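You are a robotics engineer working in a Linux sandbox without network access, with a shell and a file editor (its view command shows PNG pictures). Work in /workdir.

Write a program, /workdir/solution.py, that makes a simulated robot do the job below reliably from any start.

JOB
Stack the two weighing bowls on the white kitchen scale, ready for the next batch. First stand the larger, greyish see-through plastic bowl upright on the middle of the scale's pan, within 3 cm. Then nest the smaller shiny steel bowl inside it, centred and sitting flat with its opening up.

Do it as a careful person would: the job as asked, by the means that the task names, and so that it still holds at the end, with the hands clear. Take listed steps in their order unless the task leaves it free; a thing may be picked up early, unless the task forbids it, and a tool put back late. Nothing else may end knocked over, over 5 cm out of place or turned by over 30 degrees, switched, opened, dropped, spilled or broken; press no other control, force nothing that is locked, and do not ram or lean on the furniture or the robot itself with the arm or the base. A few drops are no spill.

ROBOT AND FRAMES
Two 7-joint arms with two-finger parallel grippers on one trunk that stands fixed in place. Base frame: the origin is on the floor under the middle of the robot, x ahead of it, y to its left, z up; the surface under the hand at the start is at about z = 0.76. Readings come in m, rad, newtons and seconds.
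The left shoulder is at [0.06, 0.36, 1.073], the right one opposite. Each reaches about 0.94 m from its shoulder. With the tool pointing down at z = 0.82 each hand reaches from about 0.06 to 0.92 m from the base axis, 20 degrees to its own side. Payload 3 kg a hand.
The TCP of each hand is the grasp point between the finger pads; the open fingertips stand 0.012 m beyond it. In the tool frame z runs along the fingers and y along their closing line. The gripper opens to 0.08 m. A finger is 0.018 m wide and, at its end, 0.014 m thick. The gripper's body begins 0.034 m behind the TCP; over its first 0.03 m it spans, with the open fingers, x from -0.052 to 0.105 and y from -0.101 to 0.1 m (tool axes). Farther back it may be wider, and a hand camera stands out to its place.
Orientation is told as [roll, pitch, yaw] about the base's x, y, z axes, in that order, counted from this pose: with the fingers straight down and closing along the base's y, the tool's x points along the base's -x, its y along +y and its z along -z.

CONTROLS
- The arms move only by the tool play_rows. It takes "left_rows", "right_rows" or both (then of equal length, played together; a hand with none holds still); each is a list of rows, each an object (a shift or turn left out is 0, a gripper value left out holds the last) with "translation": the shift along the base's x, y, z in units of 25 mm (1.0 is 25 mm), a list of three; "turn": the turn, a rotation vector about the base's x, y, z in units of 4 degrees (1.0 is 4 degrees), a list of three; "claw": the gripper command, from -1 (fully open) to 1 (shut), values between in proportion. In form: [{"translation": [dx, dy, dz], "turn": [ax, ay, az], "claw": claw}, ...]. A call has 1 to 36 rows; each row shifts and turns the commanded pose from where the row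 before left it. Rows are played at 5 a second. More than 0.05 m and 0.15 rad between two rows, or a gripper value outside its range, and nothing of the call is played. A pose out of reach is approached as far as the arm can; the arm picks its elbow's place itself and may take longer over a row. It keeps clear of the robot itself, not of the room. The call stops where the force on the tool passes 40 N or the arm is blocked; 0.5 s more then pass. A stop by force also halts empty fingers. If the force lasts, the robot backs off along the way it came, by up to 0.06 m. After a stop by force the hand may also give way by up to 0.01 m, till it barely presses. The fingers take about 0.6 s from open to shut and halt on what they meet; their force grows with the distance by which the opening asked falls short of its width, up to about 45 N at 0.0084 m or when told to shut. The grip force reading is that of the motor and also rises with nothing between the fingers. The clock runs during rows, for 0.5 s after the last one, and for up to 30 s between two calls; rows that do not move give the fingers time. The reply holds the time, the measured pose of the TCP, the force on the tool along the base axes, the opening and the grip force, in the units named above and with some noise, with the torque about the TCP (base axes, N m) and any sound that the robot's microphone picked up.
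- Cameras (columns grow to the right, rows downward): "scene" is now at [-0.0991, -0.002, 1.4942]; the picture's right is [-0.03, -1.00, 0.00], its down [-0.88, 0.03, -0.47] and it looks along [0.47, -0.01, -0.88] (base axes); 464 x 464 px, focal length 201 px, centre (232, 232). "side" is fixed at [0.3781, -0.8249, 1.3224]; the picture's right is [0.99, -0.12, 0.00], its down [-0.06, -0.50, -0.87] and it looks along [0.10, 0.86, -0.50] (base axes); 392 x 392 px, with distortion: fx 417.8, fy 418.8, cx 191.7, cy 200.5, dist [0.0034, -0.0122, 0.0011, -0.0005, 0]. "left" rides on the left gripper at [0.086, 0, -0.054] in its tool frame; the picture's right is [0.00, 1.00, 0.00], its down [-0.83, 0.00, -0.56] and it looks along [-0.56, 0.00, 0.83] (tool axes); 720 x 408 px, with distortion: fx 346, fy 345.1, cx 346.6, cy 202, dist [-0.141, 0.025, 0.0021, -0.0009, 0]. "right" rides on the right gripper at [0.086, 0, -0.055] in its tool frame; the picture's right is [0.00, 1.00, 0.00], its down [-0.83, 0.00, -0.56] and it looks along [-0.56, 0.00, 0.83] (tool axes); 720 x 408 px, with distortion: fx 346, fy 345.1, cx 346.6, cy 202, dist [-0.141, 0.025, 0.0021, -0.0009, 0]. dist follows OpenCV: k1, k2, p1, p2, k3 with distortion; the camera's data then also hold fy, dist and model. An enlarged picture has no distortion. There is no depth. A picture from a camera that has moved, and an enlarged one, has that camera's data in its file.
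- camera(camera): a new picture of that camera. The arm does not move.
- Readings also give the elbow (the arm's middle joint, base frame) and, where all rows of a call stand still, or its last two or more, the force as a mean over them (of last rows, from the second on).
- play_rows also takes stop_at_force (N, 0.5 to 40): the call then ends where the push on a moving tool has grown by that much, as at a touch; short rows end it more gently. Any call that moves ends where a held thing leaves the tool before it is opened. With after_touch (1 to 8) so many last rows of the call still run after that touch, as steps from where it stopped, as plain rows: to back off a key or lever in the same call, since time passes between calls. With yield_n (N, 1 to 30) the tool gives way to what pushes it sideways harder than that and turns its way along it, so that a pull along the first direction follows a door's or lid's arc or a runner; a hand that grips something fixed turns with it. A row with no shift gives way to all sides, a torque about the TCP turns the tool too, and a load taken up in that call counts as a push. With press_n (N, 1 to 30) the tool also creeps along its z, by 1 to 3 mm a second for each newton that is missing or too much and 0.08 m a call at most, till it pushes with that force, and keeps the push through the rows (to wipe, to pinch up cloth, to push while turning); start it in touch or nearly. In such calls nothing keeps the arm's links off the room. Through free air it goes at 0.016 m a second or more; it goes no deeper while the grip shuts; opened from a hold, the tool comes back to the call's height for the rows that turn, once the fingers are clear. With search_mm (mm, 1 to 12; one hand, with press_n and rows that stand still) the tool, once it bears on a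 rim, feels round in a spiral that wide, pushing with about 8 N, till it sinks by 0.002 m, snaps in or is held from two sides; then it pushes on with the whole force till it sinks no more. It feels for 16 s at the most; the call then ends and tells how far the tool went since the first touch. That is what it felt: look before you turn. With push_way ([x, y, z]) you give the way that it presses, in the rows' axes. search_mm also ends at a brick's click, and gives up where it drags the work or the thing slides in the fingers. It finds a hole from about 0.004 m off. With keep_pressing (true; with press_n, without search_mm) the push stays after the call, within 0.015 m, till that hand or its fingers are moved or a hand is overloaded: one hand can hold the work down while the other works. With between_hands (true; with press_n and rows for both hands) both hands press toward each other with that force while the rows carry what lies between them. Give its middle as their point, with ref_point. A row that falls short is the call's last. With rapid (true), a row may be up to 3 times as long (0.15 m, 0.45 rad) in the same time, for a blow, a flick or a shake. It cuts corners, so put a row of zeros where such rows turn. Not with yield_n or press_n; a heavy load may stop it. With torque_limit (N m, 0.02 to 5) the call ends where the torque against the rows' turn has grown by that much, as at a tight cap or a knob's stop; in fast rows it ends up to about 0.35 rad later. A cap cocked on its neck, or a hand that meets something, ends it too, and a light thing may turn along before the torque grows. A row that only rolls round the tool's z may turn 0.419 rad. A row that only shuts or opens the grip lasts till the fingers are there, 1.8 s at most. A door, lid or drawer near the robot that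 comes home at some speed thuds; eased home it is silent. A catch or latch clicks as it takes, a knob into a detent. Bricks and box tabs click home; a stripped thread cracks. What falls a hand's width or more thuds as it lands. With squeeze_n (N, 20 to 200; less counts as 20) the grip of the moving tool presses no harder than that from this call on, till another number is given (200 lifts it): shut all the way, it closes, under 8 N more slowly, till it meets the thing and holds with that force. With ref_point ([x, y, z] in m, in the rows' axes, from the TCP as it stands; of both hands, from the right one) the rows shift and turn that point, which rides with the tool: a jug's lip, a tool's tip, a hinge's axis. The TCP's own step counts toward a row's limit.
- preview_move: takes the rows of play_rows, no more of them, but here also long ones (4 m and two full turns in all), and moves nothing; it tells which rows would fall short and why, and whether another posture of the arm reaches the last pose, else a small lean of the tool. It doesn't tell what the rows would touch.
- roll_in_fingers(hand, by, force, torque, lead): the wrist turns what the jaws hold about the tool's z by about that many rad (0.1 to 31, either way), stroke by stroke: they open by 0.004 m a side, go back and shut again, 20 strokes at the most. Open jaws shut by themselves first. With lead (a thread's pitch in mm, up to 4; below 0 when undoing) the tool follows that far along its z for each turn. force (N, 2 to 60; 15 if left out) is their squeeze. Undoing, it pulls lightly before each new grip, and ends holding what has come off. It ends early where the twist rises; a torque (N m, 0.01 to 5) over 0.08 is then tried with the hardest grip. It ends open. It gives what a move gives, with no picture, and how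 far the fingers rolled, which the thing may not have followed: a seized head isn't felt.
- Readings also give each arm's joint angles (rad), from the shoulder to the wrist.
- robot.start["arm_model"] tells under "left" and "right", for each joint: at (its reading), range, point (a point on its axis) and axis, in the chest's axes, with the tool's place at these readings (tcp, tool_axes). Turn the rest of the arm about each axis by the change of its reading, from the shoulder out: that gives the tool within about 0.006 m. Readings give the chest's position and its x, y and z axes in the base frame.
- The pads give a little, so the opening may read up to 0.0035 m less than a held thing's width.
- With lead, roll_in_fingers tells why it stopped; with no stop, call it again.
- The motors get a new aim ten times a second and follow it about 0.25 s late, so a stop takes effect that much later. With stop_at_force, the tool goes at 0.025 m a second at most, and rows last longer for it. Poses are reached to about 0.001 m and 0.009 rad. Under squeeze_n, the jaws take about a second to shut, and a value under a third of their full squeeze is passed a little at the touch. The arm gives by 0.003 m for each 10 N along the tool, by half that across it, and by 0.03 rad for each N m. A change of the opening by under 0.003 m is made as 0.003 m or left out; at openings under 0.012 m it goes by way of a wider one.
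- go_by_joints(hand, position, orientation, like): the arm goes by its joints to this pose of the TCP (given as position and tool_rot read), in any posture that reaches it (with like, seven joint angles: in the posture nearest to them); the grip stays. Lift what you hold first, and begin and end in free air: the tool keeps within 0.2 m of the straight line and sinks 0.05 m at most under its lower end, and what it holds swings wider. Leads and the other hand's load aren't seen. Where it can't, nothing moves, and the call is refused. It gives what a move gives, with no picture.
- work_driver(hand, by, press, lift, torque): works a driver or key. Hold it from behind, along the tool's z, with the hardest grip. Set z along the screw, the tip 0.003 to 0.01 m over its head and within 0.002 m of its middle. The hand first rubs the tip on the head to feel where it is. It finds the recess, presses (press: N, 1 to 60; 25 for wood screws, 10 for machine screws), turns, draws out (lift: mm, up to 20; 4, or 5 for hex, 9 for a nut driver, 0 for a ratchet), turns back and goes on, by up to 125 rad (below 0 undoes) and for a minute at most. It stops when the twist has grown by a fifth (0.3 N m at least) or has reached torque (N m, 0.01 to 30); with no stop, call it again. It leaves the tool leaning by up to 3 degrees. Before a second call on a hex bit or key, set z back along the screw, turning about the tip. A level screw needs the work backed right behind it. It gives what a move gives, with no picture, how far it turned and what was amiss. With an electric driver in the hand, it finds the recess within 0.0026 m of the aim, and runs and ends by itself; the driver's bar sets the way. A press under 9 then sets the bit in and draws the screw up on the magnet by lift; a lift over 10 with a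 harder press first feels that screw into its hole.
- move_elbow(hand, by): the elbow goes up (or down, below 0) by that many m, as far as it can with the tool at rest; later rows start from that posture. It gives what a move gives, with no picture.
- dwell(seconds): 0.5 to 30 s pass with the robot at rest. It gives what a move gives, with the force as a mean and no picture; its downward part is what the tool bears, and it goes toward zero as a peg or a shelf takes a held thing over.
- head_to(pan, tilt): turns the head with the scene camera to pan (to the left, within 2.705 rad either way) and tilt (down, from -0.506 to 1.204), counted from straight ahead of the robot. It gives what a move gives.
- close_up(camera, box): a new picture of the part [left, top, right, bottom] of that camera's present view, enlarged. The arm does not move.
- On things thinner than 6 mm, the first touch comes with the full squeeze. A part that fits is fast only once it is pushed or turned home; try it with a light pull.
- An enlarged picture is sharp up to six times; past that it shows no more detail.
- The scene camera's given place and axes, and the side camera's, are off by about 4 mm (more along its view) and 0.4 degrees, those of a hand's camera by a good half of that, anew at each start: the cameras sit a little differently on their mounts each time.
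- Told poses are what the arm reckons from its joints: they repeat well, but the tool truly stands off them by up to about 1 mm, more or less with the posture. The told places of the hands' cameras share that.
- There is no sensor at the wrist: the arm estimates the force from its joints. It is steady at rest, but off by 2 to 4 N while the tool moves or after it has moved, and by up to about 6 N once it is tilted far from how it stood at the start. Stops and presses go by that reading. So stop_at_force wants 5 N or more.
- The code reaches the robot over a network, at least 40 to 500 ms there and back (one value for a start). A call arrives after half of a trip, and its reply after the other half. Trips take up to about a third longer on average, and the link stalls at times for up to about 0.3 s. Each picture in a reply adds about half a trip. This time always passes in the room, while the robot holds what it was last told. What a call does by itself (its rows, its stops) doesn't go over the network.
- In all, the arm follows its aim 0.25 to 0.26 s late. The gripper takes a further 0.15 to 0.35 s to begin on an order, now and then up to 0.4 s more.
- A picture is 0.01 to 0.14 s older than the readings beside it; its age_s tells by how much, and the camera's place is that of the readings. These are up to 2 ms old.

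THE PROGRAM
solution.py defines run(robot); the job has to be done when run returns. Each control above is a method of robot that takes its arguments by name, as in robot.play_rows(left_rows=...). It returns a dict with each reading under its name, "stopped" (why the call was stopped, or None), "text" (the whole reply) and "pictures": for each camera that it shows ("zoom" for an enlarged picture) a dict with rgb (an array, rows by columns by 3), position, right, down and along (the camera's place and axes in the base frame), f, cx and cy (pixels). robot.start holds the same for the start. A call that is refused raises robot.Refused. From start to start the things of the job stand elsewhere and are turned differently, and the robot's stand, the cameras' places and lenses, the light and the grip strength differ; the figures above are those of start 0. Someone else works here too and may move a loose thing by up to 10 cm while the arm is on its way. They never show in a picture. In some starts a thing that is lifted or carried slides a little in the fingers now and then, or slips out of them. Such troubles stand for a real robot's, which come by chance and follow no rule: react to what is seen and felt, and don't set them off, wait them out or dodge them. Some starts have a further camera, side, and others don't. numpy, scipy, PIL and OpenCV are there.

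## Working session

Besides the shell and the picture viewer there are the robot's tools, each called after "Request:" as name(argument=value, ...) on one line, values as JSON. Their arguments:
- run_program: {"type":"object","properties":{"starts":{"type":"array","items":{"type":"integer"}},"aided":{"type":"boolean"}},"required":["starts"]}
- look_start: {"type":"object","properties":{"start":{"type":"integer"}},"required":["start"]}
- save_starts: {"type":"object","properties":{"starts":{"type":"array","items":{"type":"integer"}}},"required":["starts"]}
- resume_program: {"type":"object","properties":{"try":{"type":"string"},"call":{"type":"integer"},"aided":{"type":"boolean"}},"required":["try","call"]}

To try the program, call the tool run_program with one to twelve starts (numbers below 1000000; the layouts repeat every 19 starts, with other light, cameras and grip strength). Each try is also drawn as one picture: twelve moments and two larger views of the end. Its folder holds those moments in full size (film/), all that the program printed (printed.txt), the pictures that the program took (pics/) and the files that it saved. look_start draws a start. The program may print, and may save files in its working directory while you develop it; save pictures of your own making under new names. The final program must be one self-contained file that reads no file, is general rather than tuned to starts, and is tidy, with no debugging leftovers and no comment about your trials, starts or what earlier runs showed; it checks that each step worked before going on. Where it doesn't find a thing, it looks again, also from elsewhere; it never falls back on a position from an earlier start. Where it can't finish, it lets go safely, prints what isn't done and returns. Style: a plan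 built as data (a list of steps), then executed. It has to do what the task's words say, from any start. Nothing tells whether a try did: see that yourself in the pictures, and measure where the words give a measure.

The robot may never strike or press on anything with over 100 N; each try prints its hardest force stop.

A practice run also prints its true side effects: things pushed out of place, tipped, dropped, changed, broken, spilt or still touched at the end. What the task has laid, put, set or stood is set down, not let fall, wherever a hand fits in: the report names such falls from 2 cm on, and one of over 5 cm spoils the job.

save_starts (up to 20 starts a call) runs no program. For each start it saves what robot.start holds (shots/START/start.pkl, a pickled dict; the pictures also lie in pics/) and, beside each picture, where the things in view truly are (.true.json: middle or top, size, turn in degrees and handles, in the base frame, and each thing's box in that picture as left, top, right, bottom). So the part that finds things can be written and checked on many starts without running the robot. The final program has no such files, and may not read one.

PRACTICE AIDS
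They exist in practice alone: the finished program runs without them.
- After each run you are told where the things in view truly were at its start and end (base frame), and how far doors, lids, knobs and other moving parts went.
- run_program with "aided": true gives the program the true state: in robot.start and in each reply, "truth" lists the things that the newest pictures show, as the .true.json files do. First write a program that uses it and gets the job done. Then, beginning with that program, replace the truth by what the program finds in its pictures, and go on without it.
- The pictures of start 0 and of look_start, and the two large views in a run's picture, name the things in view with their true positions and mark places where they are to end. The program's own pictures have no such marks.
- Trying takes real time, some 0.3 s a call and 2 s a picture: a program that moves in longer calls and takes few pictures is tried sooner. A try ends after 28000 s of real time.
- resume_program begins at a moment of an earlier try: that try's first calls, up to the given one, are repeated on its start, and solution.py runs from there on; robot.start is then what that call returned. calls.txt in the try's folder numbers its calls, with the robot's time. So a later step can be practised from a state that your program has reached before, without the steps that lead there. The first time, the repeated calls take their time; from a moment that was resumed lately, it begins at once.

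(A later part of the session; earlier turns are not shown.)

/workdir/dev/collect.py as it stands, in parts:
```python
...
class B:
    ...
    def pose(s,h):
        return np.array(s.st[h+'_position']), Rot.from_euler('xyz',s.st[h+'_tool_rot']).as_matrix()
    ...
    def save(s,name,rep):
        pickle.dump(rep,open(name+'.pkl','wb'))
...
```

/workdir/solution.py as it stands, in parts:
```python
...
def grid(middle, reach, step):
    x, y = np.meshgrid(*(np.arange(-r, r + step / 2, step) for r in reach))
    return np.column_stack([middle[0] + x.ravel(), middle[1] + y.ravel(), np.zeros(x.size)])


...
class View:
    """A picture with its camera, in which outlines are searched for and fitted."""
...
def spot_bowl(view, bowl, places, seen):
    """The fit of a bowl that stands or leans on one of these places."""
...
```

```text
truly, at the end (base frame, m): plastic bowl middle [0.663, -0.255, 0.808], turned -26.0 degrees; kitchen scale pan top [0.668, -0.25, 0.778], turned -90.0 degrees; steel bowl middle [0.665, -0.258, 0.81], turned 116.0 degrees; sachet strip middle [0.555, 0.632, 0.761], its own corners [[0.557, 0.753, 0.761], [0.527, 0.75, 0.761], [0.552, 0.511, 0.762], [0.582, 0.515, 0.761]], 100% lying open; sachet strip middle [0.575, 0.583, 0.764], its own corners [[0.607, 0.699, 0.761], [0.577, 0.703, 0.764], [0.544, 0.466, 0.761], [0.574, 0.462, 0.761]], 100% lying open; sachet strip middle [0.59, 0.601, 0.763], its own corners [[0.567, 0.72, 0.762], [0.538, 0.71, 0.763], [0.611, 0.483, 0.762], [0.64, 0.491, 0.762]], 100% lying open; sachet strip middle [0.611, 0.622, 0.761], its own corners [[0.681, 0.721, 0.761], [0.654, 0.735, 0.761], [0.542, 0.523, 0.761], [0.568, 0.509, 0.761]], 100% lying open; sachet strip middle [0.624, 0.626, 0.763], its own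 corners [[0.549, 0.72, 0.762], [0.528, 0.699, 0.762], [0.7, 0.532, 0.762], [0.72, 0.554, 0.761]], 100% lying open; sachet strip middle [0.623, 0.653, 0.763], its own corners [[0.708, 0.738, 0.761], [0.685, 0.757, 0.761], [0.538, 0.568, 0.761], [0.561, 0.549, 0.763]], 100% lying open; sachet strip middle [0.622, 0.572, 0.762], its own corners [[0.713, 0.651, 0.762], [0.691, 0.671, 0.762], [0.531, 0.493, 0.761], [0.553, 0.473, 0.761]], 100% lying open; sachet strip middle [0.629, 0.591, 0.761], its own corners [[0.579, 0.701, 0.761], [0.553, 0.685, 0.761], [0.68, 0.481, 0.762], [0.706, 0.497, 0.762]], 100% lying open; sachet strip middle [0.638, 0.563, 0.765], its own corners [[0.58, 0.669, 0.767], [0.556, 0.651, 0.765], [0.696, 0.457, 0.761], [0.72, 0.475, 0.761]], 100% lying open; sachet strip middle [0.64, 0.644, 0.762], its own corners [[0.634, 0.764, 0.762], [0.604, 0.759, 0.762], [0.646, 0.523, 0.761], [0.675, 0.528, 0.763]], 100% lying open; sachet strip middle [0.652, 0.586, 0.763], its own corners [[0.7, 0.696, 0.762], [0.671, 0.705, 0.762], [0.605, 0.475, 0.761], [0.634, 0.467, 0.761]], 100% lying open; flat pouch middle [0.59, 0.795, 0.76], its own corners [[0.53, 0.822, 0.76], [0.53, 0.767, 0.76], [0.65, 0.767, 0.76], [0.65, 0.822, 0.76]], 100% lying open; folded label card middle [0.551, 0.398, 0.765], its own corners [[0.538, 0.435, 0.774], [0.549, 0.358, 0.774], [0.545, 0.357, 0.762], [0.534, 0.435, 0.762]], 61% lying open
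truly, parts that move: punch lever turns from 0 (shut) to 22 (open) degrees: -0 at the start, -0 to -0 on the way, -0 at the end; kitchen scale tare button slides from 0 (shut) to 2 (open) mm: -0 at the start, -0 to -0 on the way, -0 at the end; punch pins slides from 0 (shut) to 8 (open) mm: -0 at the start, -0 to -0 on the way, -0 at the end; stapler arm turns from 0 (shut) to 4 (open) degrees: -0 at the start, -0 to -0 on the way, -0 at the end; staple magazine turns from 0 (shut) to 7 (open) degrees: -0 at the start, -0 to -0 on the way, -0 at the end
Step: find the scale and both bowls.
Step: stand the plastic bowl on the middle of the pan.
Setback: the plastic bowl has been moved.
Step: find the scale and both bowls.
Step: stand the plastic bowl on the middle of the pan.
Step: nest the steel bowl in the plastic bowl, centred and flat.
Done: the plastic bowl stands 5 mm from the pan's middle, the steel bowl 4 mm from its centre.
```

```bash
cd /workdir && cmp solution.py runs/014_start1025/solution.py && cmp solution.py runs/013_start1007/solution.py && echo same-file && grep -nE "open\(|pickle|truth|import os|imwrite|\.save" solution.py; python3 - <<'E'
import glob, json, numpy as np, importlib.util
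from PIL import Image, ImageDraw
spec=importlib.util.spec_from_file_location('s','solution.py'); S=importlib.util.module_from_spec(spec); import sys; sys.modules['s']=S; sys.dont_write_bytecode=True; spec.loader.exec_module(S)
true={1010:('P',.401,-.115),1011:('P',.386,-.055),1014:('P',.438,-.061),1018:('P',.346,-.152),1019:('S',.392,.29),1020:('P',.346,-.164),1022:('P',.377,-.172),1023:('P',.409,-.042),1025:('P',.323,-.037)}
def load(p):
    d=json.load(open(p[:-4]+'.json')); d['rgb']=np.asarray(Image.open(p).convert('RGB')); return d
for s,(b,x,y) in true.items():
    bowl=S.PLASTIC if b=='P' else S.STEEL
    run=glob.glob(f'runs/01[34]_start{s}')[0]
    pics=[p for p in sorted(glob.glob(run+'/pics/*.png')) if '/000_' not in p]
    zoom=[p for p in pics if 'zoom' in p][:2]
    hand=[p for p in pics if 'zoom' not in p]
    hand=hand[:2] if b=='P' else hand[6:11]
    out=[]
    for p in zoom+hand:
        v=S.View(load(p)); pl=S.grid((x,y),(0.13,0.13),0.004); pl[:,2]=S.TABLE
        f=S.spot_bowl(v,bowl,pl,0.45)
        if f.match>0.65: out.append(f"{p.split('/')[-1][:-4]}:{1000*np.hypot(f.pose[0,3]-x,f.pose[1,3]-y):.0f}mm")
    print(s,b,' '.join(out))
W,H=400,227
runs=sorted(glob.glob('runs/01[34]_start10*'))
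sheet=Image.new('RGB',(W*4,H*5))
for i,r in enumerate(runs):
    im=Image.open(sorted(glob.glob(r+'/pics/*.png'))[-1]).convert('RGB').resize((W,H))
    ImageDraw.Draw(im).text((4,4),r[-4:],fill='yellow'); sheet.paste(im,(i%4*W,i//4*H))
p=[p for p in sorted(glob.glob('runs/014_start1018/pics/*.png'))]
print([q.split('/')[-1][:-4] for q in p][-14:])
im=Image.open(p[-9]).convert('RGB').resize((W,H)); ImageDraw.Draw(im).text((4,4),'1018 '+p[-9].split('/')[-1],fill='yellow'); sheet.paste(im,(3*W,4*H))
sheet.save('/tmp/ends.png')
E
```

```text
same-file
1010 P 005_zoom:7mm 012_right:4mm
1011 P 005_zoom:3mm 008_zoom:3mm 015_right:3mm
1014 P 005_zoom:4mm 012_right:4mm
1018 P 005_zoom:0mm 012_right:2mm
1019 S 008_zoom:4mm 041_right:4mm 043_right:50mm 048_right:50mm
1020 P 005_zoom:7mm 015_right:5mm
1022 P 005_zoom:2mm 012_right:3mm
1023 P 005_zoom:6mm 008_zoom:7mm 015_right:1mm
1025 P 005_zoom:8mm 008_zoom:10mm 015_right:5mm
['039_right', '045_right', '050_right', '053_right', '058_right', '064_right', '069_right', '071_right', '076_right', '079_right', '081_right', '084_right', '086_right', '092_right']
```

View /tmp/ends.png

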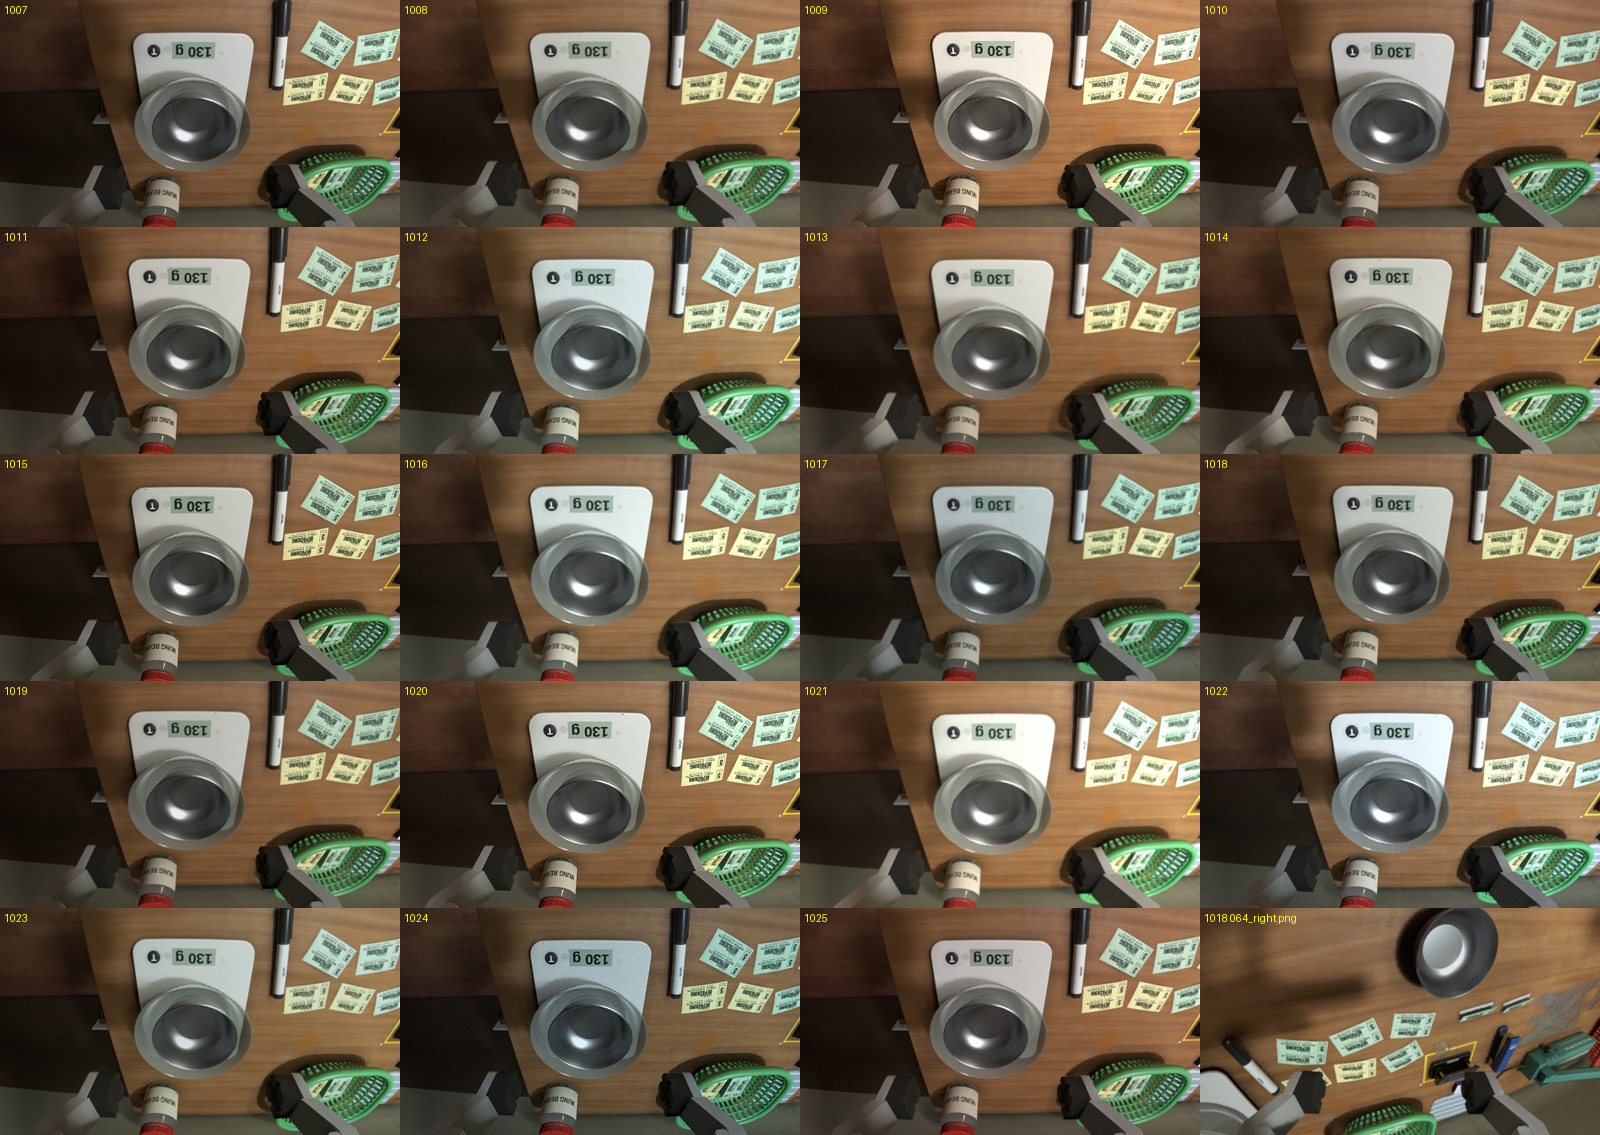

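```bash
cd /workdir && python3 -B - <<'E'
import glob, json, numpy as np
from PIL import Image
import solution as S
true={1010:(.401,-.115),1011:(.386,-.055),1014:(.438,-.061),1018:(.346,-.152),1020:(.346,-.164),1022:(.377,-.172),1023:(.409,-.042),1025:(.323,-.037)}
def load(p):
    d=json.load(open(p[:-4]+'.json')); d['rgb']=np.asarray(Image.open(p).convert('RGB')); return d
for s,(x,y) in true.items():
    run=glob.glob(f'runs/01[34]_start{s}')[0]
    hand=[p for p in sorted(glob.glob(run+'/pics/*.png')) if '/000_' not in p and 'zoom' not in p][1:5]
    out=[]
    for p in hand:
        v=S.View(load(p)); pl=S.grid((x,y),(0.13,0.13),0.004); pl[:,2]=S.TABLE
        f=S.spot_bowl(v,S.PLASTIC,pl,0.45)
        if f.match>0.6: out.append(f"{p.split('/')[-1][:-4]}:{1000*np.hypot(f.pose[0,3]-x,f.pose[1,3]-y):.0f}mm")
    print(s,' '.join(out))
E
cmp solution.py runs/014_start1025/solution.py && echo unchanged
```

```text
1010 012_right:4mm 015_right:60mm 020_right:59mm 024_right:60mm
1011 015_right:3mm 017_right:56mm 022_right:55mm 031_right:56mm
1014 012_right:4mm 015_right:77mm 020_right:74mm 025_right:77mm
1018 012_right:2mm 015_right:70mm 020_right:68mm 024_right:70mm
1020 015_right:5mm 018_right:93mm 023_right:93mm 028_right:94mm
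1022 012_right:3mm 015_right:71mm 020_right:69mm 025_right:71mm
1023 015_right:1mm 018_right:79mm 023_right:80mm 027_right:81mm
1025 015_right:5mm 018_right:68mm 023_right:69mm 027_right:69mm
unchanged
```

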